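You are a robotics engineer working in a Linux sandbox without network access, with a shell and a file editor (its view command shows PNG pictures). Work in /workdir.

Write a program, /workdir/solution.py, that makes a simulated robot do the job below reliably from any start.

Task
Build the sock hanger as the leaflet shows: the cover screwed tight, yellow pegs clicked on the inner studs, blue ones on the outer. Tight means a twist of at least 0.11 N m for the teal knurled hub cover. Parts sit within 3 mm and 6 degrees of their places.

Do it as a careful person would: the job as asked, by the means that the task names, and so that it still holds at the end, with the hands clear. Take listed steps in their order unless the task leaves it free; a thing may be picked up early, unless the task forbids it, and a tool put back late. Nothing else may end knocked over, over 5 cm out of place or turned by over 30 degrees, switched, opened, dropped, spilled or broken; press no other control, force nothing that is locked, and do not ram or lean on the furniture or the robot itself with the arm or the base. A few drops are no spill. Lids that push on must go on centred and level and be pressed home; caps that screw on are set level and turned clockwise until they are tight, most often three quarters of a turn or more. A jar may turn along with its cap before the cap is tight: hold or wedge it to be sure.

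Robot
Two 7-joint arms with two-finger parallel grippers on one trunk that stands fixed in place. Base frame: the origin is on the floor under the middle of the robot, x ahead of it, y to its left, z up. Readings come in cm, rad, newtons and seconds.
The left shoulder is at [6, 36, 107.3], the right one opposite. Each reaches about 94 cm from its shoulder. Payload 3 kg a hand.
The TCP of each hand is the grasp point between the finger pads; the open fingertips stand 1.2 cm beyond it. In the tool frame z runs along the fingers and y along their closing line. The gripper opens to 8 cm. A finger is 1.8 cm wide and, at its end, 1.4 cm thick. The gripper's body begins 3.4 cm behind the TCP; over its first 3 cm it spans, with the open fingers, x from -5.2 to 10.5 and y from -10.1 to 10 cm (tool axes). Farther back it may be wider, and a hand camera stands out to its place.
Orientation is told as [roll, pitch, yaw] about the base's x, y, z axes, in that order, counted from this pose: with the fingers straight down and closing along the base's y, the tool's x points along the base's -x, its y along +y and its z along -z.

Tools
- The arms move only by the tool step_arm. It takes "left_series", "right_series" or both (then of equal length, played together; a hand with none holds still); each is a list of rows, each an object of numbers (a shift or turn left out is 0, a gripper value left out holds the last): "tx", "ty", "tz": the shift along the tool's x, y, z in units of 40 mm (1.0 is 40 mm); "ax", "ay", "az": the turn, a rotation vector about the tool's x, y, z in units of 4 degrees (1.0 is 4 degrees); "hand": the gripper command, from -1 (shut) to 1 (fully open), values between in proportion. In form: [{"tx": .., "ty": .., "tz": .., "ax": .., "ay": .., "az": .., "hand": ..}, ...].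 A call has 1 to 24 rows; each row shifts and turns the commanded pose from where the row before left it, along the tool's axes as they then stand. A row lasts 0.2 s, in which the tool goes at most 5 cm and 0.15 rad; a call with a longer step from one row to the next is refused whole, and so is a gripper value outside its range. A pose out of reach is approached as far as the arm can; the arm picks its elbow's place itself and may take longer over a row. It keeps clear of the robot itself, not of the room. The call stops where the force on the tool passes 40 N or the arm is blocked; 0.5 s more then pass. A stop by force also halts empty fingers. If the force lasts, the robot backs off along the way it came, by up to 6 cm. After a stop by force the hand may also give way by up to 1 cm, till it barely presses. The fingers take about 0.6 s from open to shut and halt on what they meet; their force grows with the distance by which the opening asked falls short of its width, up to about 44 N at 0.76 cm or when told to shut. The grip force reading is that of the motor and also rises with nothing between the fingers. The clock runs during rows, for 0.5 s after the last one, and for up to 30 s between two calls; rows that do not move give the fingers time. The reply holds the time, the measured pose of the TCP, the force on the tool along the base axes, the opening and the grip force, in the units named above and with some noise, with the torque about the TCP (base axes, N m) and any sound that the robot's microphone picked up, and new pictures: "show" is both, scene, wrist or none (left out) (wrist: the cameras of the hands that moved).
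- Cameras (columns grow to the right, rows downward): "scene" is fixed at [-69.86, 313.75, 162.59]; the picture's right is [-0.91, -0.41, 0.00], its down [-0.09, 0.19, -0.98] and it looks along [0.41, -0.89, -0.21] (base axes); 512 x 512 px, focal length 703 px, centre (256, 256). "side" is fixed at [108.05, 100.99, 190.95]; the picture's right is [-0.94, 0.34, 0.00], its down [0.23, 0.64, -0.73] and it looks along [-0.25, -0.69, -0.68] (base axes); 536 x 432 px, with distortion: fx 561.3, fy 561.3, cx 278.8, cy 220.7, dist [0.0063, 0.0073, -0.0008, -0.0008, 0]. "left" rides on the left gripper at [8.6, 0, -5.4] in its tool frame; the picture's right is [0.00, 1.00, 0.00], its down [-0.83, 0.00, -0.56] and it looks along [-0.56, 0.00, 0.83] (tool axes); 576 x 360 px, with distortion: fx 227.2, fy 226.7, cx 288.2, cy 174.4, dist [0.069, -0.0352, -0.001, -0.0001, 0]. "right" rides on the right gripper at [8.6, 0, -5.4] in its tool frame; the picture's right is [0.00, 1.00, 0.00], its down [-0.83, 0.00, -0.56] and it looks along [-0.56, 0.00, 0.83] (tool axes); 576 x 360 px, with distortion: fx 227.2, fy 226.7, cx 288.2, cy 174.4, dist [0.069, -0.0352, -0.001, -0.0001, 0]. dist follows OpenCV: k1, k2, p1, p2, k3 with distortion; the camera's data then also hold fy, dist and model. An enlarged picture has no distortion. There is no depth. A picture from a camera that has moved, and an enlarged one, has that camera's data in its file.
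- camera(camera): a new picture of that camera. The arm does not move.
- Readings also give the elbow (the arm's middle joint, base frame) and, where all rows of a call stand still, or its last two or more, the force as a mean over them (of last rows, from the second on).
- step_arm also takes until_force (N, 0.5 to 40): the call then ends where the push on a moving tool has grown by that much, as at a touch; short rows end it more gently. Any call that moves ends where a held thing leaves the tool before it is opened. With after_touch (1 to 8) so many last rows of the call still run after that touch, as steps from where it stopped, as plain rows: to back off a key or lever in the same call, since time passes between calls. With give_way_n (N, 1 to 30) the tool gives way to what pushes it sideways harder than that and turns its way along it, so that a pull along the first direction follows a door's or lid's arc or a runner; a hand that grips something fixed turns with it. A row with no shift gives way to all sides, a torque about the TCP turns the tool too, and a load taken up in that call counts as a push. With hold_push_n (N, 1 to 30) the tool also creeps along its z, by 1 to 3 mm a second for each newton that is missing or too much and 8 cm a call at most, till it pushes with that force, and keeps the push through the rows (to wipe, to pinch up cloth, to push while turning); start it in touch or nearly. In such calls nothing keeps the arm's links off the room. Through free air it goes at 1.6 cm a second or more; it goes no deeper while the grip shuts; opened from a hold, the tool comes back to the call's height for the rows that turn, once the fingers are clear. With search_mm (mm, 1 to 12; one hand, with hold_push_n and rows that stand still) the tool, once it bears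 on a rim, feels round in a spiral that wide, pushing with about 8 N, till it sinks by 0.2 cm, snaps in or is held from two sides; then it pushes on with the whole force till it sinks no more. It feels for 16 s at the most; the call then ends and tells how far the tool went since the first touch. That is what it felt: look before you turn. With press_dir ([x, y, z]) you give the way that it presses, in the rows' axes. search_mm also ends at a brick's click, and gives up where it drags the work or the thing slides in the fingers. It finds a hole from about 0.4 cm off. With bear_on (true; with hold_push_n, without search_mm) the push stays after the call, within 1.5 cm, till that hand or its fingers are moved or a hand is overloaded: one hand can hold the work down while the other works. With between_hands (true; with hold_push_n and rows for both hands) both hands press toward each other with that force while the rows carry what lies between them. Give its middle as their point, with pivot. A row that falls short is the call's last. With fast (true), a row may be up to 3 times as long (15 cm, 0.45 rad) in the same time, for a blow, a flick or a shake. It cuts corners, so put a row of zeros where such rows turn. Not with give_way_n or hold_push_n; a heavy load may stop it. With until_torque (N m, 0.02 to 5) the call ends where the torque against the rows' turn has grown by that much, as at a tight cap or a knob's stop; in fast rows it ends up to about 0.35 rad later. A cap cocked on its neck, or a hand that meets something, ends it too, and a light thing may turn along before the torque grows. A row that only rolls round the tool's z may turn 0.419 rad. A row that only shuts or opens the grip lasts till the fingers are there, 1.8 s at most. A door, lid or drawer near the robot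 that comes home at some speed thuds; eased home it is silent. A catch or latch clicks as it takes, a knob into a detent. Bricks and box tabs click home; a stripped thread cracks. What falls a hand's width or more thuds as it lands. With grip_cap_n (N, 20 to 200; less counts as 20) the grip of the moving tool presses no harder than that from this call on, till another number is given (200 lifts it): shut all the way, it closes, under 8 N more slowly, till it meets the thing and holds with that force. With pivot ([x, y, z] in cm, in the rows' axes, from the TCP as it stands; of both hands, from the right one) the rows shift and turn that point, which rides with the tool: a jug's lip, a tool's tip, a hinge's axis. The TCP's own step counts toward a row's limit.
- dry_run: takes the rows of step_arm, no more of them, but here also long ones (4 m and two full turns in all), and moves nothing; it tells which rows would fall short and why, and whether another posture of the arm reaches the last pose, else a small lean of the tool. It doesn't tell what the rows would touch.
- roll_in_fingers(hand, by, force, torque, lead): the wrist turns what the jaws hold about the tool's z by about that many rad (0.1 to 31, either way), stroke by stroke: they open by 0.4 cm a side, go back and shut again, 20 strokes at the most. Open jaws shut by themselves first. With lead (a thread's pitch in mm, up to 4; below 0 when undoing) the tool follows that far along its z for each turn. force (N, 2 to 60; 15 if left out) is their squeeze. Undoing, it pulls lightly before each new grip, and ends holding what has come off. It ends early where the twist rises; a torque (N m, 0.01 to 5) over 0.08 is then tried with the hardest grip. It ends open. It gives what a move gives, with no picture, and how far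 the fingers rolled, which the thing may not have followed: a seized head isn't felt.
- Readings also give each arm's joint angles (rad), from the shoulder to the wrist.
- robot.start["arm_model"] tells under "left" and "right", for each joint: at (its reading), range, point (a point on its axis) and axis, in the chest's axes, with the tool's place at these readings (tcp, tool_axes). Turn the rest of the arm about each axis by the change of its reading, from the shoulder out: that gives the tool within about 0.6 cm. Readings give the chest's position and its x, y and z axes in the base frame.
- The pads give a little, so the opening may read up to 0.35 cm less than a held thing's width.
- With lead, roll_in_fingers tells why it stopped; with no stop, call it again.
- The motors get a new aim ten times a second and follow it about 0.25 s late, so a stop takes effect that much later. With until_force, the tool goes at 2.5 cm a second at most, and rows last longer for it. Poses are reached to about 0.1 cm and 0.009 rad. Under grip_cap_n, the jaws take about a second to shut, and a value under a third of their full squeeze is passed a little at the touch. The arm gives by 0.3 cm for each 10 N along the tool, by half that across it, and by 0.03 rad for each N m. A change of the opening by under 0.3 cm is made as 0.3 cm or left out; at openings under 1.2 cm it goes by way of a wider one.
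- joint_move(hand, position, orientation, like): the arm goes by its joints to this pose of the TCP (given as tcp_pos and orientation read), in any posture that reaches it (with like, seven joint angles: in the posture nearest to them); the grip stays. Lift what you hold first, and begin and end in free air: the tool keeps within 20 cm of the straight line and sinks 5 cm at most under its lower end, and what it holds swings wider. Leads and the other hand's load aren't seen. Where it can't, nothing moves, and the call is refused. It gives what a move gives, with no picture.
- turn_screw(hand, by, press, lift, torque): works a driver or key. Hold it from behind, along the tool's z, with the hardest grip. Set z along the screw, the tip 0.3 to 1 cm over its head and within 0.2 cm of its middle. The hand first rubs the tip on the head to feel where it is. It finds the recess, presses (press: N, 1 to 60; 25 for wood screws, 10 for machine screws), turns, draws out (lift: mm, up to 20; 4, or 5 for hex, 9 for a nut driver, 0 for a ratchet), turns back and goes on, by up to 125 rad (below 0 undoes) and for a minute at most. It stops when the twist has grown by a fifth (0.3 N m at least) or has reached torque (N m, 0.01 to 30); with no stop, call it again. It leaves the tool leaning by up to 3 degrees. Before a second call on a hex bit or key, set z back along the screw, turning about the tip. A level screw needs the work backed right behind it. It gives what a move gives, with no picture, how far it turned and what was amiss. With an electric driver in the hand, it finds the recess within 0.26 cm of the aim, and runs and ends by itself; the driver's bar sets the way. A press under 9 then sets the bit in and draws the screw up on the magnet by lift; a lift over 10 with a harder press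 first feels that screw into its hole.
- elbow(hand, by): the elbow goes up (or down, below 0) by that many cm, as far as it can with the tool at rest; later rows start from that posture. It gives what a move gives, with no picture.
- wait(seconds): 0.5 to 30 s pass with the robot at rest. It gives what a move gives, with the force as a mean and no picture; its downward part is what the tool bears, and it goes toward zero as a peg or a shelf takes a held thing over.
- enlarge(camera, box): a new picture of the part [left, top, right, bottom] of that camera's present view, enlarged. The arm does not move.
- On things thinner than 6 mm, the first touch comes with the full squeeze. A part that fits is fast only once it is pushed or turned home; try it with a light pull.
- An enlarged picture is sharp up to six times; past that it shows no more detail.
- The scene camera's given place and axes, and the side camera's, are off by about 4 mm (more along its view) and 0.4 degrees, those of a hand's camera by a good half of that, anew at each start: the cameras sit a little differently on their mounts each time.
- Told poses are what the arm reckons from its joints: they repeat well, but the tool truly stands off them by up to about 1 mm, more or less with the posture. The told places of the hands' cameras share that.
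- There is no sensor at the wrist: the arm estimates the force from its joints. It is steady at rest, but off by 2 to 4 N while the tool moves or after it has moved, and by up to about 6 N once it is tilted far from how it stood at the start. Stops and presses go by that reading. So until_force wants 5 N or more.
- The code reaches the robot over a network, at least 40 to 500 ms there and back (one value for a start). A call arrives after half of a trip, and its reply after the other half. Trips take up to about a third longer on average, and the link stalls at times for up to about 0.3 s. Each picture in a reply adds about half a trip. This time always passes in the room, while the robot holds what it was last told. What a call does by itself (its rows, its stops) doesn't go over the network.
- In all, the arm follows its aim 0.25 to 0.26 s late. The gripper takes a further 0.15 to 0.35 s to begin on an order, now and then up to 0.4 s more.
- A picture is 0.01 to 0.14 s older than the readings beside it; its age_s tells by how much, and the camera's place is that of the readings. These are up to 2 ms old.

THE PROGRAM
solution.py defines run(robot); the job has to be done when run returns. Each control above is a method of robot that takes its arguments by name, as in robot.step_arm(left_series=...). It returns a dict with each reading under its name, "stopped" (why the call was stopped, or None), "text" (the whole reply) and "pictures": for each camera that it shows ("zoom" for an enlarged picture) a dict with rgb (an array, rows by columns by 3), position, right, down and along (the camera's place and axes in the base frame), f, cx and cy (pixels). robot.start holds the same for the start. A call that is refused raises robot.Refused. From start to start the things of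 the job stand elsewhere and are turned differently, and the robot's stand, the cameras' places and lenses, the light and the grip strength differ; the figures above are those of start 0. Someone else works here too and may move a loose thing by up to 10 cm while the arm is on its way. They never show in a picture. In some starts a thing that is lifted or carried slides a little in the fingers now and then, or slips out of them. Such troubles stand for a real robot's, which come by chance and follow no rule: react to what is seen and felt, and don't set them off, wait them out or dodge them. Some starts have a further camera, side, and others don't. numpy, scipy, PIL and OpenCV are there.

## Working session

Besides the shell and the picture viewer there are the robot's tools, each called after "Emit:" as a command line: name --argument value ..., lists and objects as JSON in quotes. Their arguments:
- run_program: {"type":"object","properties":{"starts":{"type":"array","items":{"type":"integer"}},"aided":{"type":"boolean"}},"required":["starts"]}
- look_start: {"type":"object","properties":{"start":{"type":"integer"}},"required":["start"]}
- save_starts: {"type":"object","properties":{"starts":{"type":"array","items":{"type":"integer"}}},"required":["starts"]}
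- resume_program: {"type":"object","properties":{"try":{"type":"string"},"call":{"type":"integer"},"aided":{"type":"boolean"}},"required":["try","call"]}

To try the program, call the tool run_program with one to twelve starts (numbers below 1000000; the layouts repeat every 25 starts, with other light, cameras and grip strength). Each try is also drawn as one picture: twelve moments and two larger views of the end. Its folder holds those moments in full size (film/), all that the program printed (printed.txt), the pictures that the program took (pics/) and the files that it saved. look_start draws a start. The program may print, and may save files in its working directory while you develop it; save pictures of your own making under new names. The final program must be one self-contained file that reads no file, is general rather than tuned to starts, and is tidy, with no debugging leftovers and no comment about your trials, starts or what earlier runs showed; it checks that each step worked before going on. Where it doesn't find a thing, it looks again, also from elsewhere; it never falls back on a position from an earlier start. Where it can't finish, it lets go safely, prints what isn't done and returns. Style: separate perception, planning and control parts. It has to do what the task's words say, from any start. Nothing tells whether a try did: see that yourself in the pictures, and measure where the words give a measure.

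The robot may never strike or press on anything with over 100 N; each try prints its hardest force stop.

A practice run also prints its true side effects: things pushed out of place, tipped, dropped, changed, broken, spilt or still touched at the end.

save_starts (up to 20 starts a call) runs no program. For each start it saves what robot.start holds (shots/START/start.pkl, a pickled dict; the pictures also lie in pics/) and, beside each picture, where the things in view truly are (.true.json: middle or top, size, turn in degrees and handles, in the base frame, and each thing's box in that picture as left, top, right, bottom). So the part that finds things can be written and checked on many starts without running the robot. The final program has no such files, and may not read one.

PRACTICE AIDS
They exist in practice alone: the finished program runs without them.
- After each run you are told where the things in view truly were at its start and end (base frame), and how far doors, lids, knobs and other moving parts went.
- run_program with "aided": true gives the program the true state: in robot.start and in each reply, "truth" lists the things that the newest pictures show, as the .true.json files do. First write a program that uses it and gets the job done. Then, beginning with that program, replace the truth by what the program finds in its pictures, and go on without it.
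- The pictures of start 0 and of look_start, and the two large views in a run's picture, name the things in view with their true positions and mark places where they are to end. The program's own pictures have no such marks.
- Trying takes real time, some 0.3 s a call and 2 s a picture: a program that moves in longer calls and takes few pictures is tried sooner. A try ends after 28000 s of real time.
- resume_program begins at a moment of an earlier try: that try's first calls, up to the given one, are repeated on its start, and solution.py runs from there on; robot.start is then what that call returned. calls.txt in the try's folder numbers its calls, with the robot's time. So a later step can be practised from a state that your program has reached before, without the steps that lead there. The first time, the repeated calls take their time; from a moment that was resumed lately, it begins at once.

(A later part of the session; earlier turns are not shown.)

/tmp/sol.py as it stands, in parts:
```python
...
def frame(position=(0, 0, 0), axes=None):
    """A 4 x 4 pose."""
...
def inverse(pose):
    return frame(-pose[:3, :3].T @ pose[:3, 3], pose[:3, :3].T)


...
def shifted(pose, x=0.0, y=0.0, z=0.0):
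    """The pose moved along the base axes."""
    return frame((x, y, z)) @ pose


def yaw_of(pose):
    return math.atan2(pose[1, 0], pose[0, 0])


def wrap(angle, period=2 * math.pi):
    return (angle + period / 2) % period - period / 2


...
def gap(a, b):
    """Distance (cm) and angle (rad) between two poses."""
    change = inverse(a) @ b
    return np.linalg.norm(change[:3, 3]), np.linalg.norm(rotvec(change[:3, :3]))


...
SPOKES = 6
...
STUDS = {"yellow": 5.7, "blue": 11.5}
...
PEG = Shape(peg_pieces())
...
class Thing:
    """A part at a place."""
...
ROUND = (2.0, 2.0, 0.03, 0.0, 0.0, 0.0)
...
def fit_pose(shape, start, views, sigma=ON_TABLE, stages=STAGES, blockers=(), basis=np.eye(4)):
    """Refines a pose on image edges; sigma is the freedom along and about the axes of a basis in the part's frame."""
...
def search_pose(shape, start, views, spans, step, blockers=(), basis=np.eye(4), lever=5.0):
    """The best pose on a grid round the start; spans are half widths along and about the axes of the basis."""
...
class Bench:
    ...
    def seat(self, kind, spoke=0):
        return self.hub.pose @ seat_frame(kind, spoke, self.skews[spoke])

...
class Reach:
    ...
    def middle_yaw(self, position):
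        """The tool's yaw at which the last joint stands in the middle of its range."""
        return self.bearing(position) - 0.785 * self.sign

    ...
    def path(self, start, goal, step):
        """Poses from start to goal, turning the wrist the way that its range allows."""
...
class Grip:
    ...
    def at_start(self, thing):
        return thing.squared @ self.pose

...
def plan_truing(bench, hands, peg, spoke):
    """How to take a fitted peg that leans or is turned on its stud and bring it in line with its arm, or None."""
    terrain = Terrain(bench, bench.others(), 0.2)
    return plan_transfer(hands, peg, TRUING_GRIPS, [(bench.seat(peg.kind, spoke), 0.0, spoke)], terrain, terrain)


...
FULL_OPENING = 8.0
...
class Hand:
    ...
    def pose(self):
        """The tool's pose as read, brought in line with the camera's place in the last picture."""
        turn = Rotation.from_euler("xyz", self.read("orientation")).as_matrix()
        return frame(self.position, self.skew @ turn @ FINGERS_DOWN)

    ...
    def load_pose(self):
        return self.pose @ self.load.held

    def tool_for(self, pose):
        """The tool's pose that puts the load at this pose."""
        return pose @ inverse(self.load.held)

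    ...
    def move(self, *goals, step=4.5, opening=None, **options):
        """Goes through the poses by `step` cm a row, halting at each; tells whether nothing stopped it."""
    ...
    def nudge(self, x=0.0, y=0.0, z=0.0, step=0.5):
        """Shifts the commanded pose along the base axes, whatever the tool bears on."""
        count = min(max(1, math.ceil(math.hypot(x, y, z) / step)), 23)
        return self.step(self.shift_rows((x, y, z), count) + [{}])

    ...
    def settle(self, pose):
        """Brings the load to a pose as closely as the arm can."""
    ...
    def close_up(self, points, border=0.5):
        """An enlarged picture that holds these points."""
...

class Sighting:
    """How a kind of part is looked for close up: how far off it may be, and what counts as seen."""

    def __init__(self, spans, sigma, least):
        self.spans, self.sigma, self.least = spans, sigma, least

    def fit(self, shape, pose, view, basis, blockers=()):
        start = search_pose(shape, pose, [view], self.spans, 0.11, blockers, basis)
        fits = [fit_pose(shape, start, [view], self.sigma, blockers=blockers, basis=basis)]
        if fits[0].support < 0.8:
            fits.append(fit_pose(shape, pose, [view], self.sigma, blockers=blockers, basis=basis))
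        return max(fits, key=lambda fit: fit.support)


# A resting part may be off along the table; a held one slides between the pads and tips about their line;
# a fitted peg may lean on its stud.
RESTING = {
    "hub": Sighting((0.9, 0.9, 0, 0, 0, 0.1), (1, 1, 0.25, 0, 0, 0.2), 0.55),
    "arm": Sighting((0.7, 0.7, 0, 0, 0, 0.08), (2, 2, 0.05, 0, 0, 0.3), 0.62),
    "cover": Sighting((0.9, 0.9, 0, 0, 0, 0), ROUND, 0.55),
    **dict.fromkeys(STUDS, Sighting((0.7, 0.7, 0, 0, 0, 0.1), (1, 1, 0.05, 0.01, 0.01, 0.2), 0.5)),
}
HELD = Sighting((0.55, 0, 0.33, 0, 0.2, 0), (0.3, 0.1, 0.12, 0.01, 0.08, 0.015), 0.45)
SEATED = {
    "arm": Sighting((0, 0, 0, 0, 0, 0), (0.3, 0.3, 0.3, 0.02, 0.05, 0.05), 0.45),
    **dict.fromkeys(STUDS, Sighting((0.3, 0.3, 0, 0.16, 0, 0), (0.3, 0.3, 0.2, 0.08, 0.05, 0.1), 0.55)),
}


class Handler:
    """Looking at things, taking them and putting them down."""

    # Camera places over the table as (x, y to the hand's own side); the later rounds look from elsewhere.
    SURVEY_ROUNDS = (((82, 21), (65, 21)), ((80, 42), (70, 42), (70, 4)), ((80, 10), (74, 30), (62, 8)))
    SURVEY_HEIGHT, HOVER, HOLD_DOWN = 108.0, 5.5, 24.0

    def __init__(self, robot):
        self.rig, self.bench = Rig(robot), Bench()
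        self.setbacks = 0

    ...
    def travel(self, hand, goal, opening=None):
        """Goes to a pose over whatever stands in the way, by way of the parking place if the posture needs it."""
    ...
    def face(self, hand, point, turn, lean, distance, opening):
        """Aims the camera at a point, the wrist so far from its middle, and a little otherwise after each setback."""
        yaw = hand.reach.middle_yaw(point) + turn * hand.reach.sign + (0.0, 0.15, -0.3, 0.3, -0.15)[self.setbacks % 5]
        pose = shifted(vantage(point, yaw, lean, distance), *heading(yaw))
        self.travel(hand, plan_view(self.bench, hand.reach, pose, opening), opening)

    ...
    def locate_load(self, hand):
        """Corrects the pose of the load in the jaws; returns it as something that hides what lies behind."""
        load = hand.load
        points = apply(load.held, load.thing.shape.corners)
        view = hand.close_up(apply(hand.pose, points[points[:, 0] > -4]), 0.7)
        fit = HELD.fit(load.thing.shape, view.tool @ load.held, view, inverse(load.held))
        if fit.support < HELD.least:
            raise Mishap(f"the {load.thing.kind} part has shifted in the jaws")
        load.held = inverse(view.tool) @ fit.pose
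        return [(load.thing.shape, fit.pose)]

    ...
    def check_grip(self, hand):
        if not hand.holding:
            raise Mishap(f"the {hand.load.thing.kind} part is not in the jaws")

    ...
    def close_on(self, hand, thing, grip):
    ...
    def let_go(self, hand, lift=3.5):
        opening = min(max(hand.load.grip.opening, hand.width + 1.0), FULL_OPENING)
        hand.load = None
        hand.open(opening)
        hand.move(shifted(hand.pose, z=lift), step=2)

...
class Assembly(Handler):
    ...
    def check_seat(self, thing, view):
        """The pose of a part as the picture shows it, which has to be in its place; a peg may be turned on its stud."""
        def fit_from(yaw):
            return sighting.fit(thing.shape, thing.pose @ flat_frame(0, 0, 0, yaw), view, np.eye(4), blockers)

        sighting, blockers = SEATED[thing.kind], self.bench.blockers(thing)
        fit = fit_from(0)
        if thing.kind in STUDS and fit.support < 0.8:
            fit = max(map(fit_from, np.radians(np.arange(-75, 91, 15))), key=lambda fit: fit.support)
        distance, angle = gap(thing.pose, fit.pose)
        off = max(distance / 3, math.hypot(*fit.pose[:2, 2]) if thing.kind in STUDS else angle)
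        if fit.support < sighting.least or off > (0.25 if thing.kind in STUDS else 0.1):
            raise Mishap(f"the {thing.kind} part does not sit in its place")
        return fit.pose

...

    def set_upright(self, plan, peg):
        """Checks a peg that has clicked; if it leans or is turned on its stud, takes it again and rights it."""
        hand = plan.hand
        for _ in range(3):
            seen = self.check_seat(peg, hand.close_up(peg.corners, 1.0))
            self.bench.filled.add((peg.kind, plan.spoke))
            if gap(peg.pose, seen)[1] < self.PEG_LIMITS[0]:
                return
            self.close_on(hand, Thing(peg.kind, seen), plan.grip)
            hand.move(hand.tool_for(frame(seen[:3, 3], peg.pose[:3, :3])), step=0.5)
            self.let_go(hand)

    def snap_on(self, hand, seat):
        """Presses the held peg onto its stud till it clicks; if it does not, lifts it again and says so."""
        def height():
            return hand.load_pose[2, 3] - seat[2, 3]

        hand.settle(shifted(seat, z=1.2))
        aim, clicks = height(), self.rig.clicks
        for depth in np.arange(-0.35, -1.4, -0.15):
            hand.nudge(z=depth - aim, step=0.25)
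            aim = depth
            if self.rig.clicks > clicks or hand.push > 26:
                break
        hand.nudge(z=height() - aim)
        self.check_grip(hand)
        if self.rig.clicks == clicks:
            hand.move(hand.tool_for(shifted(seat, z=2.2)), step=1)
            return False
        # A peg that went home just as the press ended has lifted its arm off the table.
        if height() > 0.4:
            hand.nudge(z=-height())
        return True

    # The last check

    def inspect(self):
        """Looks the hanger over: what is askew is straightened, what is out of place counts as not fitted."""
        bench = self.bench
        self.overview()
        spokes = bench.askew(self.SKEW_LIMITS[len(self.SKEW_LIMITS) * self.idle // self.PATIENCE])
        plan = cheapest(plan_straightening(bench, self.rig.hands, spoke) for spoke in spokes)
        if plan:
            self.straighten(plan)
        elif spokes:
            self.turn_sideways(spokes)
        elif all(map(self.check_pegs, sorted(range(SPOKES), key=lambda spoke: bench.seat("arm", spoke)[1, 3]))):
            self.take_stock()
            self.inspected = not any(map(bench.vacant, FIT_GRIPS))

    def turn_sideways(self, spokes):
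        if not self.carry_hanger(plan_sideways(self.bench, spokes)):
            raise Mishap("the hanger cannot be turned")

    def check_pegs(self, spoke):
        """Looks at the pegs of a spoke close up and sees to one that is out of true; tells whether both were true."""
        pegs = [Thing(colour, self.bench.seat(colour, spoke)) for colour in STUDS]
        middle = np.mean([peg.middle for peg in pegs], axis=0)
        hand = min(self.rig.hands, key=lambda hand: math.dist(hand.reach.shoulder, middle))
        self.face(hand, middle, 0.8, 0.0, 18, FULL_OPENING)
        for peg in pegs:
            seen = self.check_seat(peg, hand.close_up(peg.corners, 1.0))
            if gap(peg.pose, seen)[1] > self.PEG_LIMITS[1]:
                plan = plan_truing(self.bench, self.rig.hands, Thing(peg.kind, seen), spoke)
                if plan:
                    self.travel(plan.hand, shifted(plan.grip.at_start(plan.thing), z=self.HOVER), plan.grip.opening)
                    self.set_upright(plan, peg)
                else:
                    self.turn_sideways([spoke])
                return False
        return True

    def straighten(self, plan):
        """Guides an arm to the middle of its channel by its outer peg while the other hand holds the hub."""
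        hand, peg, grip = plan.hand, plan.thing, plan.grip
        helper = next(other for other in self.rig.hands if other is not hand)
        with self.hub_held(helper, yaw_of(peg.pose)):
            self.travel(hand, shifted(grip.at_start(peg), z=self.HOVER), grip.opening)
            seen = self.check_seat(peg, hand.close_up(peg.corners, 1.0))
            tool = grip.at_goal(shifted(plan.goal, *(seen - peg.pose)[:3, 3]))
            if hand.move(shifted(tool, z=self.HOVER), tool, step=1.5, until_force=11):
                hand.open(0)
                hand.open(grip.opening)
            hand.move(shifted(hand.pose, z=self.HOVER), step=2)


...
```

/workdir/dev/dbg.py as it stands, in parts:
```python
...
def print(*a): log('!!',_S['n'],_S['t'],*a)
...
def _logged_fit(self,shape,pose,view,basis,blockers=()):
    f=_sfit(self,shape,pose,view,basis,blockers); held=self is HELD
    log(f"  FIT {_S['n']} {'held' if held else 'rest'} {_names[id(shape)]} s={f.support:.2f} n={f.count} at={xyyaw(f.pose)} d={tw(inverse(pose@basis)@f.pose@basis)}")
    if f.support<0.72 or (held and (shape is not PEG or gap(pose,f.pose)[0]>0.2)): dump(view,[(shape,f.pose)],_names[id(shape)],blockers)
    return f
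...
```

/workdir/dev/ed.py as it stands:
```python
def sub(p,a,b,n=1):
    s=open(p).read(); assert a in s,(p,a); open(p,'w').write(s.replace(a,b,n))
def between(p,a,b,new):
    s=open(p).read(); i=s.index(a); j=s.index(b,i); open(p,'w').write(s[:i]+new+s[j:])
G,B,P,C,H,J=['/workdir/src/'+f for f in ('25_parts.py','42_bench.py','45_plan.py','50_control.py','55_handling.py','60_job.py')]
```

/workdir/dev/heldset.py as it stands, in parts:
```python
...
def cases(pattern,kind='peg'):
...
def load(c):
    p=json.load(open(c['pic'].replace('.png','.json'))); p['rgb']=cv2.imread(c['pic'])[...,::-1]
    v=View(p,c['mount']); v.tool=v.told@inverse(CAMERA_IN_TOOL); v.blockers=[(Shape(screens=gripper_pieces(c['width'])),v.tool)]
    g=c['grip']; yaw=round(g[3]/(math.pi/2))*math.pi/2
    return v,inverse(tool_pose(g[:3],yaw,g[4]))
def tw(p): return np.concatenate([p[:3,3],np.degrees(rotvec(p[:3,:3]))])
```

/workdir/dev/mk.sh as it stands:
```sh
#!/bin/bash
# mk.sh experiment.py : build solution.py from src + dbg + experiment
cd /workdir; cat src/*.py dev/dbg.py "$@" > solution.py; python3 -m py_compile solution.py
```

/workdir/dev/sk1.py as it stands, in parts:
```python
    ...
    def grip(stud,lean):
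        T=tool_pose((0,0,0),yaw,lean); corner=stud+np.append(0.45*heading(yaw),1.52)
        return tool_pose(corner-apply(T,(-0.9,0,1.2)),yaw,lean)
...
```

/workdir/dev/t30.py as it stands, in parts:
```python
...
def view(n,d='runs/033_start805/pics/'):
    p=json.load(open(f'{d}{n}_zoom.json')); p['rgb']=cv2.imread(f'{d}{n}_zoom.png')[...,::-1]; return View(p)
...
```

```bash
cd /workdir && python3 - <<'E'
import sys; sys.path.insert(0,'dev')
from ed import *
between(H,'class Sighting:','class Handler:','''class Sighting:
    """How a kind of part is looked for close up: how far off it may be, and what counts as seen.

    If the first search finds no good fit, the expected pose itself is tried, and then any wider search.
    """

    def __init__(self, spans, sigma, least, *wider):
        self.searches, self.sigma, self.least = (spans, np.zeros(6), *wider), sigma, least

    def fit(self, shape, pose, view, basis, blockers=()):
        fits = []
        for spans in self.searches:
            start = search_pose(shape, pose, [view], spans, 0.11, blockers, basis)
            fits.append(fit_pose(shape, start, [view], self.sigma, blockers=blockers, basis=basis))
            if fits[-1].support >= 0.8:
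                break
        return max(fits, key=lambda fit: fit.support)


# A resting part may be off along the table; a held one slides between the pads and tips about their line,
# and a held peg also rocks on its bulge; a fitted peg may lean on its stud.
RESTING = {
    "hub": Sighting((0.9, 0.9, 0, 0, 0, 0.1), (1, 1, 0.25, 0, 0, 0.2), 0.55),
    "arm": Sighting((0.7, 0.7, 0, 0, 0, 0.08), (2, 2, 0.05, 0, 0, 0.3), 0.62),
    "cover": Sighting((0.9, 0.9, 0, 0, 0, 0), ROUND, 0.55),
    **dict.fromkeys(STUDS, Sighting((0.7, 0.7, 0, 0, 0, 0.1), (1, 1, 0.05, 0.01, 0.01, 0.2), 0.5)),
}
HELD = {
    **dict.fromkeys(("arm", "cover"), Sighting((0.55, 0, 0.33, 0, 0.2, 0), (0.3, 0.1, 0.12, 0.01, 0.08, 0.015), 0.45)),
    **dict.fromkeys(STUDS, Sighting((0.55, 0, 0.33, 0, 0.2, 0), (0.3, 0.1, 0.3, 0.05, 0.08, 0.015), 0.55,
                                    (0.55, 0, 1.3, 0.02, 0.26, 0))),
}
SEATED = {
    "arm": Sighting((0, 0, 0, 0, 0, 0), (0.3, 0.3, 0.3, 0.02, 0.05, 0.05), 0.45),
    **dict.fromkeys(STUDS, Sighting((0.3, 0.3, 0, 0.16, 0, 0), (0.3, 0.3, 0.2, 0.08, 0.05, 0.1), 0.55)),
}


''')
sub(H,'''        load = hand.load
        points''','''        load, sighting = hand.load, HELD[hand.load.thing.kind]
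        points''')
sub(H,'''        fit = HELD.fit(load.thing.shape, view.tool @ load.held, view, inverse(load.held))
        if fit.support < HELD.least:''','''        fit = sighting.fit(load.thing.shape, view.tool @ load.held, view, inverse(load.held))
        if fit.support < sighting.least:''')
sub('/workdir/dev/dbg.py','held=self is HELD','held=self in HELD.values()')
sub(J,'fit.support < 0.8:\n            fit = max(map','fit.support < 0.65:\n            fit = max(map')
between(J,'    def set_upright(self','    # The last check','''    def set_upright(self, plan, peg):
        """Rights a peg that has clicked if it leans or is turned on its stud; tells whether it was true already."""
        hand = plan.hand
        for count in range(3):
            seen = self.check_seat(peg, hand.close_up(peg.corners, 1.0))
            self.bench.filled.add((peg.kind, plan.spoke))
            if gap(peg.pose, seen)[1] < self.PEG_LIMITS[0]:
                return count == 0
            self.close_on(hand, Thing(peg.kind, seen), plan.grip)
            hand.move(hand.tool_for(frame(seen[:3, 3], peg.pose[:3, :3])), step=0.5)
            self.let_go(hand)
        return False

    def snap_on(self, hand, seat):
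        """Presses the held peg onto its stud till it clicks; if it stays on top, lifts it again and says so."""
        def height():
            return hand.load_pose[2, 3] - seat[2, 3]

        hand.settle(shifted(seat, z=1.2))
        aim, clicks = height(), self.rig.clicks
        for depth in np.arange(-0.35, -1.4, -0.15):
            hand.nudge(z=depth - aim, step=0.25)
            aim = depth
            if self.rig.clicks > clicks or hand.push > 26 or height() > 0.68:
                break
        hand.nudge(z=height() - aim)
        self.check_grip(hand)
        if self.rig.clicks == clicks:
            hand.move(hand.tool_for(shifted(seat, z=2.2)), step=1)
            return False
        # A peg that went home just as the press ended has lifted its arm off the table.
        if height() > 0.4:
            hand.nudge(z=-height())
        return True

''')
sub(J,'''        elif all(map(self.check_pegs, sorted(range(SPOKES), key=lambda spoke: bench.seat("arm", spoke)[1, 3]))):''','''        elif self.check_pegs():''')
between(J,'    def check_pegs(self','    def straighten(self','''    def suspect_pegs(self, spoke):
        """Looks at the pegs of a spoke from their wide side; returns those that seem out of true, as they are seen."""
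        pegs = [Thing(colour, self.bench.seat(colour, spoke)) for colour in STUDS]
        middle = np.mean([peg.middle for peg in pegs], axis=0)
        hand = min(self.rig.hands, key=lambda hand: math.dist(hand.reach.shoulder, middle))
        across = (yaw_of(pegs[0].pose) + math.pi / 2 - hand.reach.middle_yaw(middle)) * hand.reach.sign
        self.face(hand, middle, wrap(across - 0.5, math.pi) + 0.5, 0.0, 18, FULL_OPENING)
        poses = [self.check_seat(peg, hand.close_up(peg.corners, 1.0)) for peg in pegs]
        return [Thing(peg.kind, seen) for peg, seen in zip(pegs, poses) if gap(peg.pose, seen)[1] > self.PEG_LIMITS[1]]

    def check_pegs(self):
        """Rights the pegs that are out of true, or turns them within reach; tells whether there were none."""
        bench, verdicts, beyond_reach = self.bench, [], []
        for spoke in sorted(range(SPOKES), key=lambda spoke: bench.seat("arm", spoke)[1, 3]):
            for peg in self.suspect_pegs(spoke):
                plan = plan_truing(bench, self.rig.hands, peg, spoke)
                if plan:
                    self.travel(plan.hand, shifted(plan.grip.at_start(peg), z=self.HOVER), plan.grip.opening)
                    verdicts.append(self.set_upright(plan, Thing(peg.kind, plan.goal)))
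                else:
                    beyond_reach.append(spoke)
        if beyond_reach:
            self.turn_sideways(beyond_reach)
        return all(verdicts) and not beyond_reach

''')
E
cat src/*.py > /tmp/sol.py; awk 'length>120' /tmp/sol.py; grep -n "def wrap" -A4 src/10_geometry.py
cat > dev/t32.py <<'E'
import sys; sys.path.insert(0,'/workdir/dev')
from heldset import *
np.set_printoptions(precision=2,suppress=True,linewidth=200)
cs=list(cases('runs/03[015]_*')); print(len(cs))
res=[]
OLD=Sighting((0.55,0,0.33,0,0.2,0),(0.3,0.1,0.12,0.01,0.08,0.015),0.45)
for c in cs:
    v,held=load(c)
    t=time.time(); f=HELD['blue'].fit(PEG,v.tool@held,v,inverse(held)); h=inverse(v.tool)@f.pose; t=time.time()-t
    g=OLD.fit(PEG,v.tool@held,v,inverse(held)); dd=(inverse(v.tool)@g.pose)[:3,3]-h[:3,3]
    res.append((f.support,c['s'],*dd,*tw(h@inverse(held)),c['k']))
    if f.support<0.83 or t>0.6: print(c['d'][-12:],c['n'],c['k'],c['width'],c['s'],f"{f.support:.2f} sock{h[:3,3]-held[:3,3]} {t:.1f}s",tw(h@inverse(held)),flush=True)
r=np.array(res); first=r[r[:,-1]==0]
print('support pct',np.percentile(r[:,0],[0,1,5,50])); good=first[first[:,1]>0.85]; print('old-new where old good',good[:,2:5].mean(0),good[:,2:5].std(0))
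print('first: mean',first[:,5:11].mean(0),'std',first[:,5:11].std(0))
E
python3 dev/t32.py
```

```text
54:def wrap(angle, period=2 * math.pi):
55-    return (angle + period / 2) % period - period / 2
56-
57-
58-def heading(angle):
445
030_start700 516 1 1.84 0.35 0.94 sock[ 0.08 -0.12 -1.07] 1.3s [ 0.16  0.06 -1.07  2.18 -0.98 -0.03]
035_start741 342 3 1.7 0.53 0.93 sock[-0.97  0.13 -0.16] 1.4s [  0.21  -0.04  -0.01  -2.13 -14.53  -0.17]
035_start741 354 4 1.7 0.82 0.70 sock[-1.41  0.02  0.02] 1.5s [ -0.05   0.01   0.22  -0.12 -16.75  -0.1 ]
035_start741 501 0 1.74 0.95 0.81 sock[ 0.01  0.01 -0.  ] 0.2s [-0.3   0.    0.11 -0.17  4.03 -0.06]
035_start744 407 2 1.83 0.6 0.87 sock[-0.37 -0.02 -1.13] 1.3s [ 0.16  0.03 -1.1   0.6  -6.37 -0.03]
035_start744 420 3 1.86 0.58 0.90 sock[-0.35 -0.09 -1.18] 1.2s [ 0.19  0.08 -1.14  2.06 -6.7   0.25]
035_start744 430 4 1.86 0.63 0.85 sock[-0.3  -0.05 -1.19] 1.4s [ 0.09  0.04 -1.17  1.08 -4.76  0.06]
035_start744 440 5 1.86 0.33 0.85 sock[-0.23 -0.06 -1.24] 1.2s [ 0.09  0.06 -1.22  1.35 -3.91  0.15]
035_start744 517 0 1.53 0.48 0.92 sock[-0.2   0.09  1.23] 1.3s [-0.19  0.    1.24 -1.07 -0.1   0.09]
035_start744 630 1 1.83 0.55 0.88 sock[-0.52  0.01 -1.13] 1.2s [  0.85  -0.01  -1.    -0.31 -16.8    0.03]
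035_start744 645 2 1.83 0.64 0.92 sock[-0.55  0.   -1.1 ] 1.2s [  0.81   0.01  -0.97   0.1  -16.73  -0.07]
035_start744 740 3 1.77 0.83 0.87 sock[-0.14 -0.12 -0.61] 1.2s [ 0.24  0.06 -0.63  2.25 -4.71  0.18]
035_start744 785 0 1.53 0.5 0.94 sock[0.06 0.08 1.24] 1.1s [-0.17  0.    1.25 -0.97  2.72  0.1 ]
035_start755 398 0 1.69 0.59 0.81 sock[-0.05 -0.08  0.06] 0.1s [-0.13  0.04  0.06  1.44  0.9  -0.01]
support pct [0.7  0.84 0.87 0.92]
old-new where old good [-0.03 -0.    0.04] [0.03 0.02 0.05]
first: mean [-0.02 -0.01  0.06 -0.04  0.11 -0.  ] std [0.09 0.02 0.12 0.8  0.67 0.09]
```

```bash
cd /workdir && grep -n "FIT 501" runs/035_start741/log.txt; sed -i 's/if fits\[-1\].support >= 0.8:/if fits[-1].support >= 0.85:/' src/55_handling.py && dev/mk.sh dev/e14.py
```

```text
771:  FIT 501 held peg s=0.95 n=427 at=[69.94 16.45 77.48 79.36] d=[ 0.06 -0.06 -0.06  0.04 -0.04 -0.12]
772:  FIT 501 rest arm s=0.83 n=353 at=[67.73  5.14 73.88 81.43] d=[-0.37 -0.06 -0.02  0.    0.    2.39]
```

Emit:
run_program --starts '[741,742,743,744,746,747,755,756,761,764]' --aided true

```text
start 741: the program ran to its end; ended at 1354 s after 703 calls; force stops 0; side effects: none; picture: runs/036_start741/film.png
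truly, at the start (base frame, cm): teal hanger hub middle [75.5, -3.4, 75.3], turned -101.0 degrees; white hanger arm middle [58.8, 16.9, 75.1], turned -61.0 degrees; white hanger arm middle [65.2, 33.5, 75.1], turned -75.0 degrees; white hanger arm middle [70.4, 31.1, 75.1], turned -89.0 degrees; white hanger arm middle [75.3, 33.1, 75.1], turned -76.0 degrees; white hanger arm middle [89.9, 22.2, 75.1], turned -78.0 degrees; white hanger arm middle [81.7, 22.2, 75.1], turned -98.0 degrees; teal knurled hub cover middle [60.3, -20.2, 75.0], turned -61.0 degrees; yellow hanger peg middle [74.5, -24.9, 78.0], turned -103.0 degrees; yellow hanger peg middle [76.5, -40.7, 78.0], turned -103.0 degrees; yellow hanger peg middle [72.3, -34.6, 78.0], turned -103.0 degrees; yellow hanger peg middle [78.8, -30.9, 78.0], turned -103.0 degrees; yellow hanger peg middle [84.1, -32.2, 78.0], turned -103.0 degrees; yellow hanger peg middle [83.0, -37.0, 78.0], turned -103.0 degrees; blue hanger peg middle [73.4, -29.7, 78.0], turned -103.0 degrees; blue hanger peg middle [71.2, -39.5, 78.0], turned -103.0 degrees
truly, at the end (base frame, cm): teal hanger hub middle [64.8, 6.3, 75.3], turned 25.0 degrees; white hanger arm middle [58.6, -1.7, 75.1], turned -154.0 degrees; white hanger arm middle [74.1, -3.0, 75.1], turned -34.0 degrees; white hanger arm middle [74.9, 5.9, 75.1], turned 25.0 degrees; white hanger arm middle [59.4, 7.2, 75.1], turned 146.0 degrees; white hanger arm middle [66.0, -6.8, 75.1], turned -94.0 degrees; white hanger arm middle [67.5, 11.1, 75.1], turned 85.0 degrees; teal knurled hub cover middle [66.8, 2.2, 76.4], turned -161.0 degrees; yellow hanger peg middle [74.7, 5.9, 78.6], turned 24.0 degrees; yellow hanger peg middle [66.0, -6.6, 78.6], turned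 84.0 degrees; yellow hanger peg middle [67.5, 10.9, 78.6], turned 85.0 degrees; yellow hanger peg middle [58.8, -1.6, 78.6], turned 24.0 degrees; yellow hanger peg middle [73.9, -2.8, 78.6], turned -36.0 degrees; yellow hanger peg middle [59.5, 7.1, 78.6], turned 146.0 degrees; blue hanger peg middle [65.6, -12.4, 78.6], turned 86.0 degrees; blue hanger peg middle [68.0, 16.7, 78.6], turned 86.0 degrees

start 742: the program ran to its end; ended at 1578 s after 732 calls; force stops 0; side effects: none; picture: runs/036_start742/film.png
truly, at the start (base frame, cm): teal hanger hub middle [75.6, -1.5, 75.3], turned -79.0 degrees; white hanger arm middle [57.8, 31.4, 75.1], turned -88.0 degrees; white hanger arm middle [64.2, 28.9, 75.1], turned -79.0 degrees; white hanger arm middle [70.0, 26.9, 75.1], turned -77.0 degrees; white hanger arm middle [77.1, 29.9, 75.1], turned -95.0 degrees; white hanger arm middle [89.3, 25.1, 75.1], turned -85.0 degrees; white hanger arm middle [81.7, 27.4, 75.1], turned -92.0 degrees; teal knurled hub cover middle [57.7, -24.4, 75.0], turned -90.0 degrees; yellow hanger peg middle [74.3, -13.6, 78.0], turned -100.0 degrees; yellow hanger peg middle [77.2, -29.3, 78.0], turned -100.0 degrees; yellow hanger peg middle [72.6, -23.5, 78.0], turned -100.0 degrees; yellow hanger peg middle [78.9, -19.4, 78.0], turned -100.0 degrees; yellow hanger peg middle [84.3, -20.4, 78.0], turned -100.0 degrees; yellow hanger peg middle [83.5, -25.3, 78.0], turned -100.0 degrees; blue hanger peg middle [73.5, -18.5, 78.0], turned -100.0 degrees; blue hanger peg middle [71.8, -28.4, 78.0], turned -100.0 degrees
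truly, at the end (base frame, cm): teal hanger hub middle [67.1, 11.2, 75.3], turned 26.0 degrees; white hanger arm middle [68.5, -2.0, 75.1], turned -94.0 degrees; white hanger arm middle [76.5, 2.0, 75.1], turned -34.0 degrees; white hanger arm middle [77.1, 11.1, 75.1], turned 27.0 degrees; white hanger arm middle [69.7, 16.0, 75.1], turned 87.0 degrees; white hanger arm middle [61.0, 3.0, 75.1], turned -153.0 degrees; white hanger arm middle [61.6, 12.1, 75.1], turned 147.0 degrees; teal knurled hub cover middle [69.1, 7.1, 76.4], turned 154.0 degrees; yellow hanger peg middle [76.9, 10.9, 78.6], turned 26.0 degrees; yellow hanger peg middle [68.5, -1.8, 78.6], turned 86.0 degrees; yellow hanger peg middle [69.7, 15.8, 78.6], turned 86.0 degrees; yellow hanger peg middle [76.3, 2.2, 78.6], turned -33.0 degrees; yellow hanger peg middle [61.2, 3.1, 78.6], turned 26.0 degrees; yellow hanger peg middle [61.8, 11.9, 78.6], turned 147.0 degrees; blue hanger peg middle [56.0, 0.5, 78.6], turned -153.0 degrees; blue hanger peg middle [56.9, 15.1, 78.6], turned 146.0 degrees

start 743: the program ran to its end; ended at 1597 s after 756 calls; force stops 0; side effects: none; picture: runs/036_start743/film.png
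truly, at the start (base frame, cm): teal hanger hub middle [81.4, -0.3, 75.3], turned -89.0 degrees; white hanger arm middle [55.0, 22.6, 75.1], turned -87.0 degrees; white hanger arm middle [60.9, 29.4, 75.1], turned -95.0 degrees; white hanger arm middle [71.8, 18.0, 75.1], turned -94.0 degrees; white hanger arm middle [72.7, 33.5, 75.1], turned -86.0 degrees; white hanger arm middle [80.3, 26.9, 75.1], turned -96.0 degrees; white hanger arm middle [87.0, 33.7, 75.1], turned -74.0 degrees; teal knurled hub cover middle [60.9, -16.5, 75.0], turned -83.0 degrees; yellow hanger peg middle [74.1, -11.4, 78.0], turned -104.0 degrees; yellow hanger peg middle [75.9, -27.2, 78.0], turned -104.0 degrees; yellow hanger peg middle [71.8, -21.1, 78.0], turned -104.0 degrees; yellow hanger peg middle [78.3, -17.5, 78.0], turned -104.0 degrees; yellow hanger peg middle [83.6, -18.8, 78.0], turned -104.0 degrees; yellow hanger peg middle [82.4, -23.7, 78.0], turned -104.0 degrees; blue hanger peg middle [72.9, -16.2, 78.0], turned -104.0 degrees; blue hanger peg middle [70.6, -25.9, 78.0], turned -104.0 degrees
truly, at the end (base frame, cm): teal hanger hub middle [67.2, 13.3, 75.3], turned -29.0 degrees; white hanger arm middle [65.2, 0.3, 75.1], turned -88.0 degrees; white hanger arm middle [72.7, 13.9, 75.1], turned 30.0 degrees; white hanger arm middle [72.9, 4.9, 75.1], turned -29.0 degrees; white hanger arm middle [64.8, 18.3, 75.1], turned 92.0 degrees; white hanger arm middle [57.2, 13.6, 75.1], turned 152.0 degrees; white hanger arm middle [57.3, 4.6, 75.1], turned -148.0 degrees; teal knurled hub cover middle [65.0, 9.3, 76.4], turned 97.0 degrees; yellow hanger peg middle [72.8, 5.0, 78.6], turned -29.0 degrees; yellow hanger peg middle [57.5, 4.7, 78.6], turned 31.0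 degrees; yellow hanger peg middle [57.4, 13.5, 78.6], turned -27.0 degrees; yellow hanger peg middle [72.6, 13.8, 78.6], turned -150.0 degrees; yellow hanger peg middle [64.8, 18.1, 78.6], turned 93.0 degrees; yellow hanger peg middle [65.2, 0.5, 78.6], turned 92.0 degrees; blue hanger peg middle [77.8, 2.2, 78.6], turned -29.0 degrees; blue hanger peg middle [77.6, 16.7, 78.6], turned 31.0 degrees

start 744: the program ran to its end; ended at 1245 s after 685 calls; force stops 0; side effects: none; picture: runs/036_start744/film.png
truly, at the start (base frame, cm): teal hanger hub middle [77.4, -6.5, 75.3], turned -67.0 degrees; white hanger arm middle [59.1, 17.9, 75.1], turned -71.0 degrees; white hanger arm middle [64.8, 27.0, 75.1], turned -85.0 degrees; white hanger arm middle [69.6, 22.3, 75.1], turned -91.0 degrees; white hanger arm middle [75.7, 25.3, 75.1], turned -78.0 degrees; white hanger arm middle [81.4, 28.8, 75.1], turned -86.0 degrees; white hanger arm middle [86.5, 26.7, 75.1], turned -91.0 degrees; teal knurled hub cover middle [64.5, -33.2, 75.0], turned -76.0 degrees; yellow hanger peg middle [73.7, -25.4, 78.0], turned -90.0 degrees; yellow hanger peg middle [79.2, -40.5, 78.0], turned -90.0 degrees; yellow hanger peg middle [73.7, -35.4, 78.0], turned -90.0 degrees; yellow hanger peg middle [79.2, -30.5, 78.0], turned -90.0 degrees; yellow hanger peg middle [84.7, -30.5, 78.0], turned -90.0 degrees; yellow hanger peg middle [84.7, -35.5, 78.0], turned -90.0 degrees; blue hanger peg middle [73.7, -30.4, 78.0], turned -90.0 degrees; blue hanger peg middle [73.7, -40.4, 78.0], turned -90.0 degrees
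truly, at the end (base frame, cm): teal hanger hub middle [62.5, 2.0, 75.3], turned 89.0 degrees; white hanger arm middle [74.9, 6.4, 75.1], turned 29.0 degrees; white hanger arm middle [67.2, 10.9, 75.1], turned 89.0 degrees; white hanger arm middle [74.8, -2.7, 75.1], turned -32.0 degrees; white hanger arm middle [59.3, 6.6, 75.1], turned 149.0 degrees; white hanger arm middle [66.9, -7.0, 75.1], turned -90.0 degrees; white hanger arm middle [59.1, -2.4, 75.1], turned -151.0 degrees; teal knurled hub cover middle [67.0, 2.0, 76.4], turned -137.0 degrees; yellow hanger peg middle [74.7, 6.3, 78.6], turned 29.0 degrees; yellow hanger peg middle [67.2, 10.8, 78.6], turned 89.0 degrees; yellow hanger peg middle [66.9, -6.8, 78.6], turned 89.0 degrees; yellow hanger peg middle [59.3, -2.3, 78.6], turned 29.0 degrees; yellow hanger peg middle [74.6, -2.6, 78.6], turned 150.0 degrees; yellow hanger peg middle [59.5, 6.5, 78.6], turned 149.0 degrees; blue hanger peg middle [79.8, 9.1, 78.6], turned -152.0 degrees; blue hanger peg middle [54.5, 9.5, 78.6], turned 149.0 degrees

start 746: the program ran to its end; ended at 1775 s after 846 calls; force stops 0; side effects: none; picture: runs/036_start746/film.png
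truly, at the start (base frame, cm): teal hanger hub middle [69.7, 5.2, 75.3], turned -71.0 degrees; white hanger arm middle [60.8, 24.1, 75.1], turned -99.0 degrees; white hanger arm middle [65.6, 26.2, 75.1], turned -89.0 degrees; white hanger arm middle [69.1, 30.3, 75.1], turned -91.0 degrees; white hanger arm middle [75.3, 23.3, 75.1], turned -100.0 degrees; white hanger arm middle [82.3, 25.9, 75.1], turned -89.0 degrees; white hanger arm middle [87.3, 30.6, 75.1], turned -102.0 degrees; teal knurled hub cover middle [63.3, -19.6, 75.0], turned -104.0 degrees; yellow hanger peg middle [74.5, -12.5, 78.0], turned -89.0 degrees; yellow hanger peg middle [80.3, -27.4, 78.0], turned -89.0 degrees; yellow hanger peg middle [74.7, -22.5, 78.0], turned -89.0 degrees; yellow hanger peg middle [80.1, -17.4, 78.0], turned -89.0 degrees; yellow hanger peg middle [85.6, -17.3, 78.0], turned -89.0 degrees; yellow hanger peg middle [85.7, -22.3, 78.0], turned -89.0 degrees; blue hanger peg middle [74.6, -17.5, 78.0], turned -89.0 degrees; blue hanger peg middle [74.8, -27.5, 78.0], turned -89.0 degrees
truly, at the end (base frame, cm): teal hanger hub middle [64.7, 11.9, 75.3], turned 30.0 degrees; white hanger arm middle [74.7, 3.4, 75.1], turned -30.0 degrees; white hanger arm middle [59.3, 12.5, 75.1], turned 150.0 degrees; white hanger arm middle [67.1, 17.0, 75.1], turned 89.0 degrees; white hanger arm middle [74.8, 12.4, 75.1], turned 30.0 degrees; white hanger arm middle [67.0, -1.1, 75.1], turned -90.0 degrees; white hanger arm middle [59.2, 3.5, 75.1], turned -150.0 degrees; teal knurled hub cover middle [67.0, 7.9, 76.4], turned 145.0 degrees; yellow hanger peg middle [59.4, 12.4, 78.6], turned -30.0 degrees; yellow hanger peg middle [67.1, 16.8, 78.6], turned 89.0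 degrees; yellow hanger peg middle [67.0, -0.9, 78.6], turned 90.0 degrees; yellow hanger peg middle [74.6, 12.3, 78.6], turned 32.0 degrees; yellow hanger peg middle [59.4, 3.6, 78.6], turned -151.0 degrees; yellow hanger peg middle [74.6, 3.4, 78.6], turned 150.0 degrees; blue hanger peg middle [54.4, 15.3, 78.6], turned 149.0 degrees; blue hanger peg middle [54.4, 0.7, 78.6], turned -151.0 degrees

start 747: the program ran to its end; ended at 1265 s after 719 calls; force stops 0; side effects: none; picture: runs/036_start747/film.png
truly, at the start (base frame, cm): teal hanger hub middle [75.9, 6.5, 75.3], turned -79.0 degrees; white hanger arm middle [58.5, 29.6, 75.1], turned -98.0 degrees; white hanger arm middle [65.7, 32.0, 75.1], turned -93.0 degrees; white hanger arm middle [71.4, 27.6, 75.1], turned -89.0 degrees; white hanger arm middle [76.9, 23.9, 75.1], turned -91.0 degrees; white hanger arm middle [81.6, 31.8, 75.1], turned -97.0 degrees; white hanger arm middle [87.0, 29.7, 75.1], turned -96.0 degrees; teal knurled hub cover middle [60.1, -22.9, 75.0], turned -124.0 degrees; yellow hanger peg middle [72.4, -11.3, 78.0], turned -89.0 degrees; yellow hanger peg middle [78.2, -26.2, 78.0], turned -89.0 degrees; yellow hanger peg middle [72.6, -21.3, 78.0], turned -89.0 degrees; yellow hanger peg middle [78.0, -16.2, 78.0], turned -89.0 degrees; yellow hanger peg middle [83.5, -16.1, 78.0], turned -89.0 degrees; yellow hanger peg middle [83.6, -21.1, 78.0], turned -89.0 degrees; blue hanger peg middle [72.5, -16.3, 78.0], turned -89.0 degrees; blue hanger peg middle [72.7, -26.3, 78.0], turned -89.0 degrees
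truly, at the end (base frame, cm): teal hanger hub middle [68.9, 13.1, 75.3], turned -27.0 degrees; white hanger arm middle [66.5, 18.0, 75.1], turned 91.0 degrees; white hanger arm middle [74.4, 13.8, 75.1], turned 32.0 degrees; white hanger arm middle [67.2, 0.0, 75.1], turned -87.0 degrees; white hanger arm middle [74.8, 4.8, 75.1], turned -27.0 degrees; white hanger arm middle [59.3, 4.1, 75.1], turned -147.0 degrees; white hanger arm middle [58.8, 13.1, 75.1], turned 152.0 degrees; teal knurled hub cover middle [66.8, 9.0, 76.4], turned 83.0 degrees; yellow hanger peg middle [74.6, 4.9, 78.6], turned -28.0 degrees; yellow hanger peg middle [59.5, 4.2, 78.6], turned 34.0 degrees; yellow hanger peg middle [74.2, 13.7, 78.6], turned 31.0 degrees; yellow hanger peg middle [67.2, 0.2, 78.6], turned -89.0 degrees; yellow hanger peg middle [59.0, 13.0, 78.6], turned -27.0 degrees; yellow hanger peg middle [66.5, 17.8, 78.6], turned 91.0 degrees; blue hanger peg middle [67.5, -5.6, 78.6], turned -87.0 degrees; blue hanger peg middle [66.4, 23.6, 78.6], turned 91.0 degrees

start 755: the program ran to its end; ended at 1430 s after 784 calls; force stops 0; side effects: none; picture: runs/036_start755/film.png
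truly, at the start (base frame, cm): teal hanger hub middle [79.1, -0.5, 75.3], turned -82.0 degrees; white hanger arm middle [57.6, 32.6, 75.1], turned -86.0 degrees; white hanger arm middle [64.0, 24.4, 75.1], turned -83.0 degrees; white hanger arm middle [71.6, 22.8, 75.1], turned -94.0 degrees; white hanger arm middle [76.5, 29.7, 75.1], turned -93.0 degrees; white hanger arm middle [90.4, 23.6, 75.1], turned -92.0 degrees; white hanger arm middle [83.0, 30.3, 75.1], turned -89.0 degrees; teal knurled hub cover middle [60.5, -30.1, 75.0], turned -82.0 degrees; yellow hanger peg middle [70.7, -19.7, 78.0], turned -51.0 degrees; yellow hanger peg middle [84.4, -27.9, 78.0], turned -51.0 degrees; yellow hanger peg middle [77.0, -27.5, 78.0], turned -51.0 degrees; yellow hanger peg middle [78.2, -20.1, 78.0], turned -51.0 degrees; yellow hanger peg middle [82.4, -16.7, 78.0], turned -51.0 degrees; yellow hanger peg middle [85.6, -20.6, 78.0], turned -51.0 degrees; blue hanger peg middle [73.9, -23.6, 78.0], turned -51.0 degrees; blue hanger peg middle [80.1, -31.4, 78.0], turned -51.0 degrees
truly, at the end (base frame, cm): teal hanger hub middle [71.4, 4.7, 75.3], turned -90.0 degrees; white hanger arm middle [74.6, 9.2, 75.1], turned 30.0 degrees; white hanger arm middle [59.0, 0.3, 75.1], turned -150.0 degrees; white hanger arm middle [66.7, -4.3, 75.1], turned -90.0 degrees; white hanger arm middle [74.6, 0.1, 75.1], turned -31.0 degrees; white hanger arm middle [67.0, 13.8, 75.1], turned 89.0 degrees; white hanger arm middle [59.1, 9.3, 75.1], turned 150.0 degrees; teal knurled hub cover middle [66.8, 4.7, 76.4], turned 51.0 degrees; yellow hanger peg middle [74.4, 0.2, 78.6], turned -30.0 degrees; yellow hanger peg middle [74.4, 9.1, 78.6], turned 30.0 degrees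; yellow hanger peg middle [66.7, -4.1, 78.6], turned -90.0 degrees; yellow hanger peg middle [59.3, 9.2, 78.6], turned -30.0 degrees; yellow hanger peg middle [67.0, 13.6, 78.6], turned -91.0 degrees; yellow hanger peg middle [59.2, 0.4, 78.6], turned 31.0 degrees; blue hanger peg middle [67.1, 19.4, 78.6], turned 89.0 degrees; blue hanger peg middle [54.2, -2.5, 78.6], turned -150.0 degrees

start 756: the program ran to its end; ended at 1832 s after 915 calls; force stops 0; side effects: none; picture: runs/036_start756/film.png
truly, at the start (base frame, cm): teal hanger hub middle [76.1, -2.8, 75.3], turned -120.0 degrees; white hanger arm middle [57.3, 22.4, 75.1], turned -83.0 degrees; white hanger arm middle [63.6, 28.8, 75.1], turned -106.0 degrees; white hanger arm middle [69.7, 30.1, 75.1], turned -84.0 degrees; white hanger arm middle [75.5, 27.9, 75.1], turned -78.0 degrees; white hanger arm middle [80.8, 30.3, 75.1], turned -92.0 degrees; white hanger arm middle [85.5, 30.5, 75.1], turned -90.0 degrees; teal knurled hub cover middle [59.8, -23.1, 75.0], turned -58.0 degrees; yellow hanger peg middle [71.6, -26.2, 78.0], turned -82.0 degrees; yellow hanger peg middle [79.2, -40.3, 78.0], turned -82.0 degrees; yellow hanger peg middle [77.8, -30.4, 78.0], turned -82.0 degrees; yellow hanger peg middle [83.2, -29.6, 78.0], turned -82.0 degrees; yellow hanger peg middle [84.0, -34.5, 78.0], turned -82.0 degrees; blue hanger peg middle [72.4, -31.1, 78.0], turned -82.0 degrees; blue hanger peg middle [73.8, -41.0, 78.0], turned -82.0 degrees; blue hanger peg middle [77.1, -25.4, 78.0], turned -82.0 degrees
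truly, at the end (base frame, cm): teal hanger hub middle [69.7, 5.8, 75.3], turned -33.0 degrees; white hanger arm middle [67.6, 10.9, 75.1], turned 87.0 degrees; white hanger arm middle [66.7, -7.1, 75.1], turned -93.0 degrees; white hanger arm middle [75.2, 6.0, 75.1], turned 27.0 degrees; white hanger arm middle [74.7, -3.0, 75.1], turned -33.0 degrees; white hanger arm middle [59.2, -2.2, 75.1], turned -152.0 degrees; white hanger arm middle [59.6, 6.8, 75.1], turned 147.0 degrees; teal knurled hub cover middle [67.2, 2.0, 76.4], turned 143.0 degrees; yellow hanger peg middle [59.4, -2.1, 78.6], turned 27.0 degrees; yellow hanger peg middle [67.6, 10.7, 78.6], turned 87.0 degrees; yellow hanger peg middle [74.5, -2.9, 78.6], turned -34.0 degrees; yellow hanger peg middle [75.0, 5.9, 78.6], turned 26.0 degrees; yellow hanger peg middle [59.8, 6.7, 78.6], turned -32.0 degrees; yellow hanger peg middle [66.8, -6.9, 78.6], turned 86.0 degrees; blue hanger peg middle [54.2, -4.9, 78.6], turned -152.0 degrees; blue hanger peg middle [67.9, 16.5, 78.6], turned 88.0 degrees

start 761: the program ran to its end; ended at 1308 s after 758 calls; force stops 0; side effects: none; picture: runs/036_start761/film.png
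truly, at the start (base frame, cm): teal hanger hub middle [76.7, 3.3, 75.3], turned -98.0 degrees; white hanger arm middle [58.0, 27.3, 75.1], turned -83.0 degrees; white hanger arm middle [62.0, 20.0, 75.1], turned -92.0 degrees; white hanger arm middle [68.8, 23.4, 75.1], turned -116.0 degrees; white hanger arm middle [75.2, 29.1, 75.1], turned -85.0 degrees; white hanger arm middle [90.0, 30.1, 75.1], turned -98.0 degrees; white hanger arm middle [82.4, 26.5, 75.1], turned -71.0 degrees; teal knurled hub cover middle [62.1, -30.6, 75.0], turned -95.0 degrees; yellow hanger peg middle [72.2, -22.5, 78.0], turned -59.0 degrees; yellow hanger peg middle [84.7, -32.4, 78.0], turned -59.0 degrees; yellow hanger peg middle [77.4, -31.0, 78.0], turned -59.0 degrees; yellow hanger peg middle [79.5, -23.9, 78.0], turned -59.0 degrees; yellow hanger peg middle [84.2, -21.0, 78.0], turned -59.0 degrees; yellow hanger peg middle [86.8, -25.3, 78.0], turned -59.0 degrees; blue hanger peg middle [74.8, -26.7, 78.0], turned -59.0 degrees; blue hanger peg middle [80.0, -35.3, 78.0], turned -59.0 degrees
truly, at the end (base frame, cm): teal hanger hub middle [69.3, 6.1, 75.3], turned -26.0 degrees; white hanger arm middle [75.3, -2.0, 75.1], turned -25.0 degrees; white hanger arm middle [74.7, 6.9, 75.1], turned 34.0 degrees; white hanger arm middle [67.8, -7.0, 75.1], turned -86.0 degrees; white hanger arm middle [66.6, 11.0, 75.1], turned 94.0 degrees; white hanger arm middle [59.2, 6.0, 75.1], turned 153.0 degrees; white hanger arm middle [59.7, -3.0, 75.1], turned -146.0 degrees; teal knurled hub cover middle [67.2, 2.0, 76.4], turned 100.0 degrees; yellow hanger peg middle [74.6, 6.8, 78.6], turned 34.0 degrees; yellow hanger peg middle [59.4, 5.9, 78.6], turned -26.0 degrees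; yellow hanger peg middle [75.1, -1.9, 78.6], turned -24.0 degrees; yellow hanger peg middle [59.9, -2.9, 78.6], turned 34.0 degrees; yellow hanger peg middle [66.6, 10.8, 78.6], turned 94.0 degrees; yellow hanger peg middle [67.8, -6.8, 78.6], turned 94.0 degrees; blue hanger peg middle [54.2, 8.5, 78.6], turned 153.0 degrees; blue hanger peg middle [80.4, -4.4, 78.6], turned 154.0 degrees

start 764: the program ran to its end; ended at 1399 s after 814 calls; force stops 0; side effects: none; picture: runs/036_start764/film.png
truly, at the start (base frame, cm): teal hanger hub middle [69.7, 1.5, 75.3], turned -81.0 degrees; white hanger arm middle [60.8, 23.0, 75.1], turned -105.0 degrees; white hanger arm middle [65.8, 19.6, 75.1], turned -92.0 degrees; white hanger arm middle [70.7, 32.0, 75.1], turned -95.0 degrees; white hanger arm middle [75.3, 22.3, 75.1], turned -98.0 degrees; white hanger arm middle [80.1, 19.5, 75.1], turned -90.0 degrees; white hanger arm middle [85.3, 21.5, 75.1], turned -73.0 degrees; teal knurled hub cover middle [61.1, -27.1, 75.0], turned -115.0 degrees; yellow hanger peg middle [72.6, -20.7, 78.0], turned -71.0 degrees; yellow hanger peg middle [82.7, -33.1, 78.0], turned -71.0 degrees; yellow hanger peg middle [75.8, -30.1, 78.0], turned -71.0 degrees; yellow hanger peg middle [79.4, -23.6, 78.0], turned -71.0 degrees; yellow hanger peg middle [84.6, -21.8, 78.0], turned -71.0 degrees; yellow hanger peg middle [86.2, -26.5, 78.0], turned -71.0 degrees; blue hanger peg middle [74.2, -25.4, 78.0], turned -71.0 degrees; blue hanger peg middle [77.5, -34.8, 78.0], turned -71.0 degrees
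truly, at the end (base frame, cm): teal hanger hub middle [69.3, -2.0, 75.3], turned -152.0 degrees; white hanger arm middle [74.8, -2.8, 75.1], turned -31.0 degrees; white hanger arm middle [59.2, -2.3, 75.1], turned -152.0 degrees; white hanger arm middle [67.5, 11.0, 75.1], turned 88.0 degrees; white hanger arm middle [59.6, 6.9, 75.1], turned 146.0 degrees; white hanger arm middle [66.8, -6.9, 75.1], turned -92.0 degrees; white hanger arm middle [75.1, 6.2, 75.1], turned 28.0 degrees; teal knurled hub cover middle [67.1, 2.0, 76.4], turned -35.0 degrees; yellow hanger peg middle [66.8, -6.8, 78.6], turned -95.0 degrees; yellow hanger peg middle [59.8, 6.8, 78.6], turned -35.0 degrees; yellow hanger peg middle [59.4, -2.2, 78.6], turned -153.0 degrees; yellow hanger peg middle [67.5, 10.8, 78.6], turned -92.0 degrees; yellow hanger peg middle [74.7, -2.7, 78.6], turned -32.0 degrees; yellow hanger peg middle [74.9, 6.1, 78.6], turned -152.0 degrees; blue hanger peg middle [66.6, -12.5, 78.6], turned -93.0 degrees; blue hanger peg middle [54.3, -4.9, 78.6], turned -152.0 degrees
```

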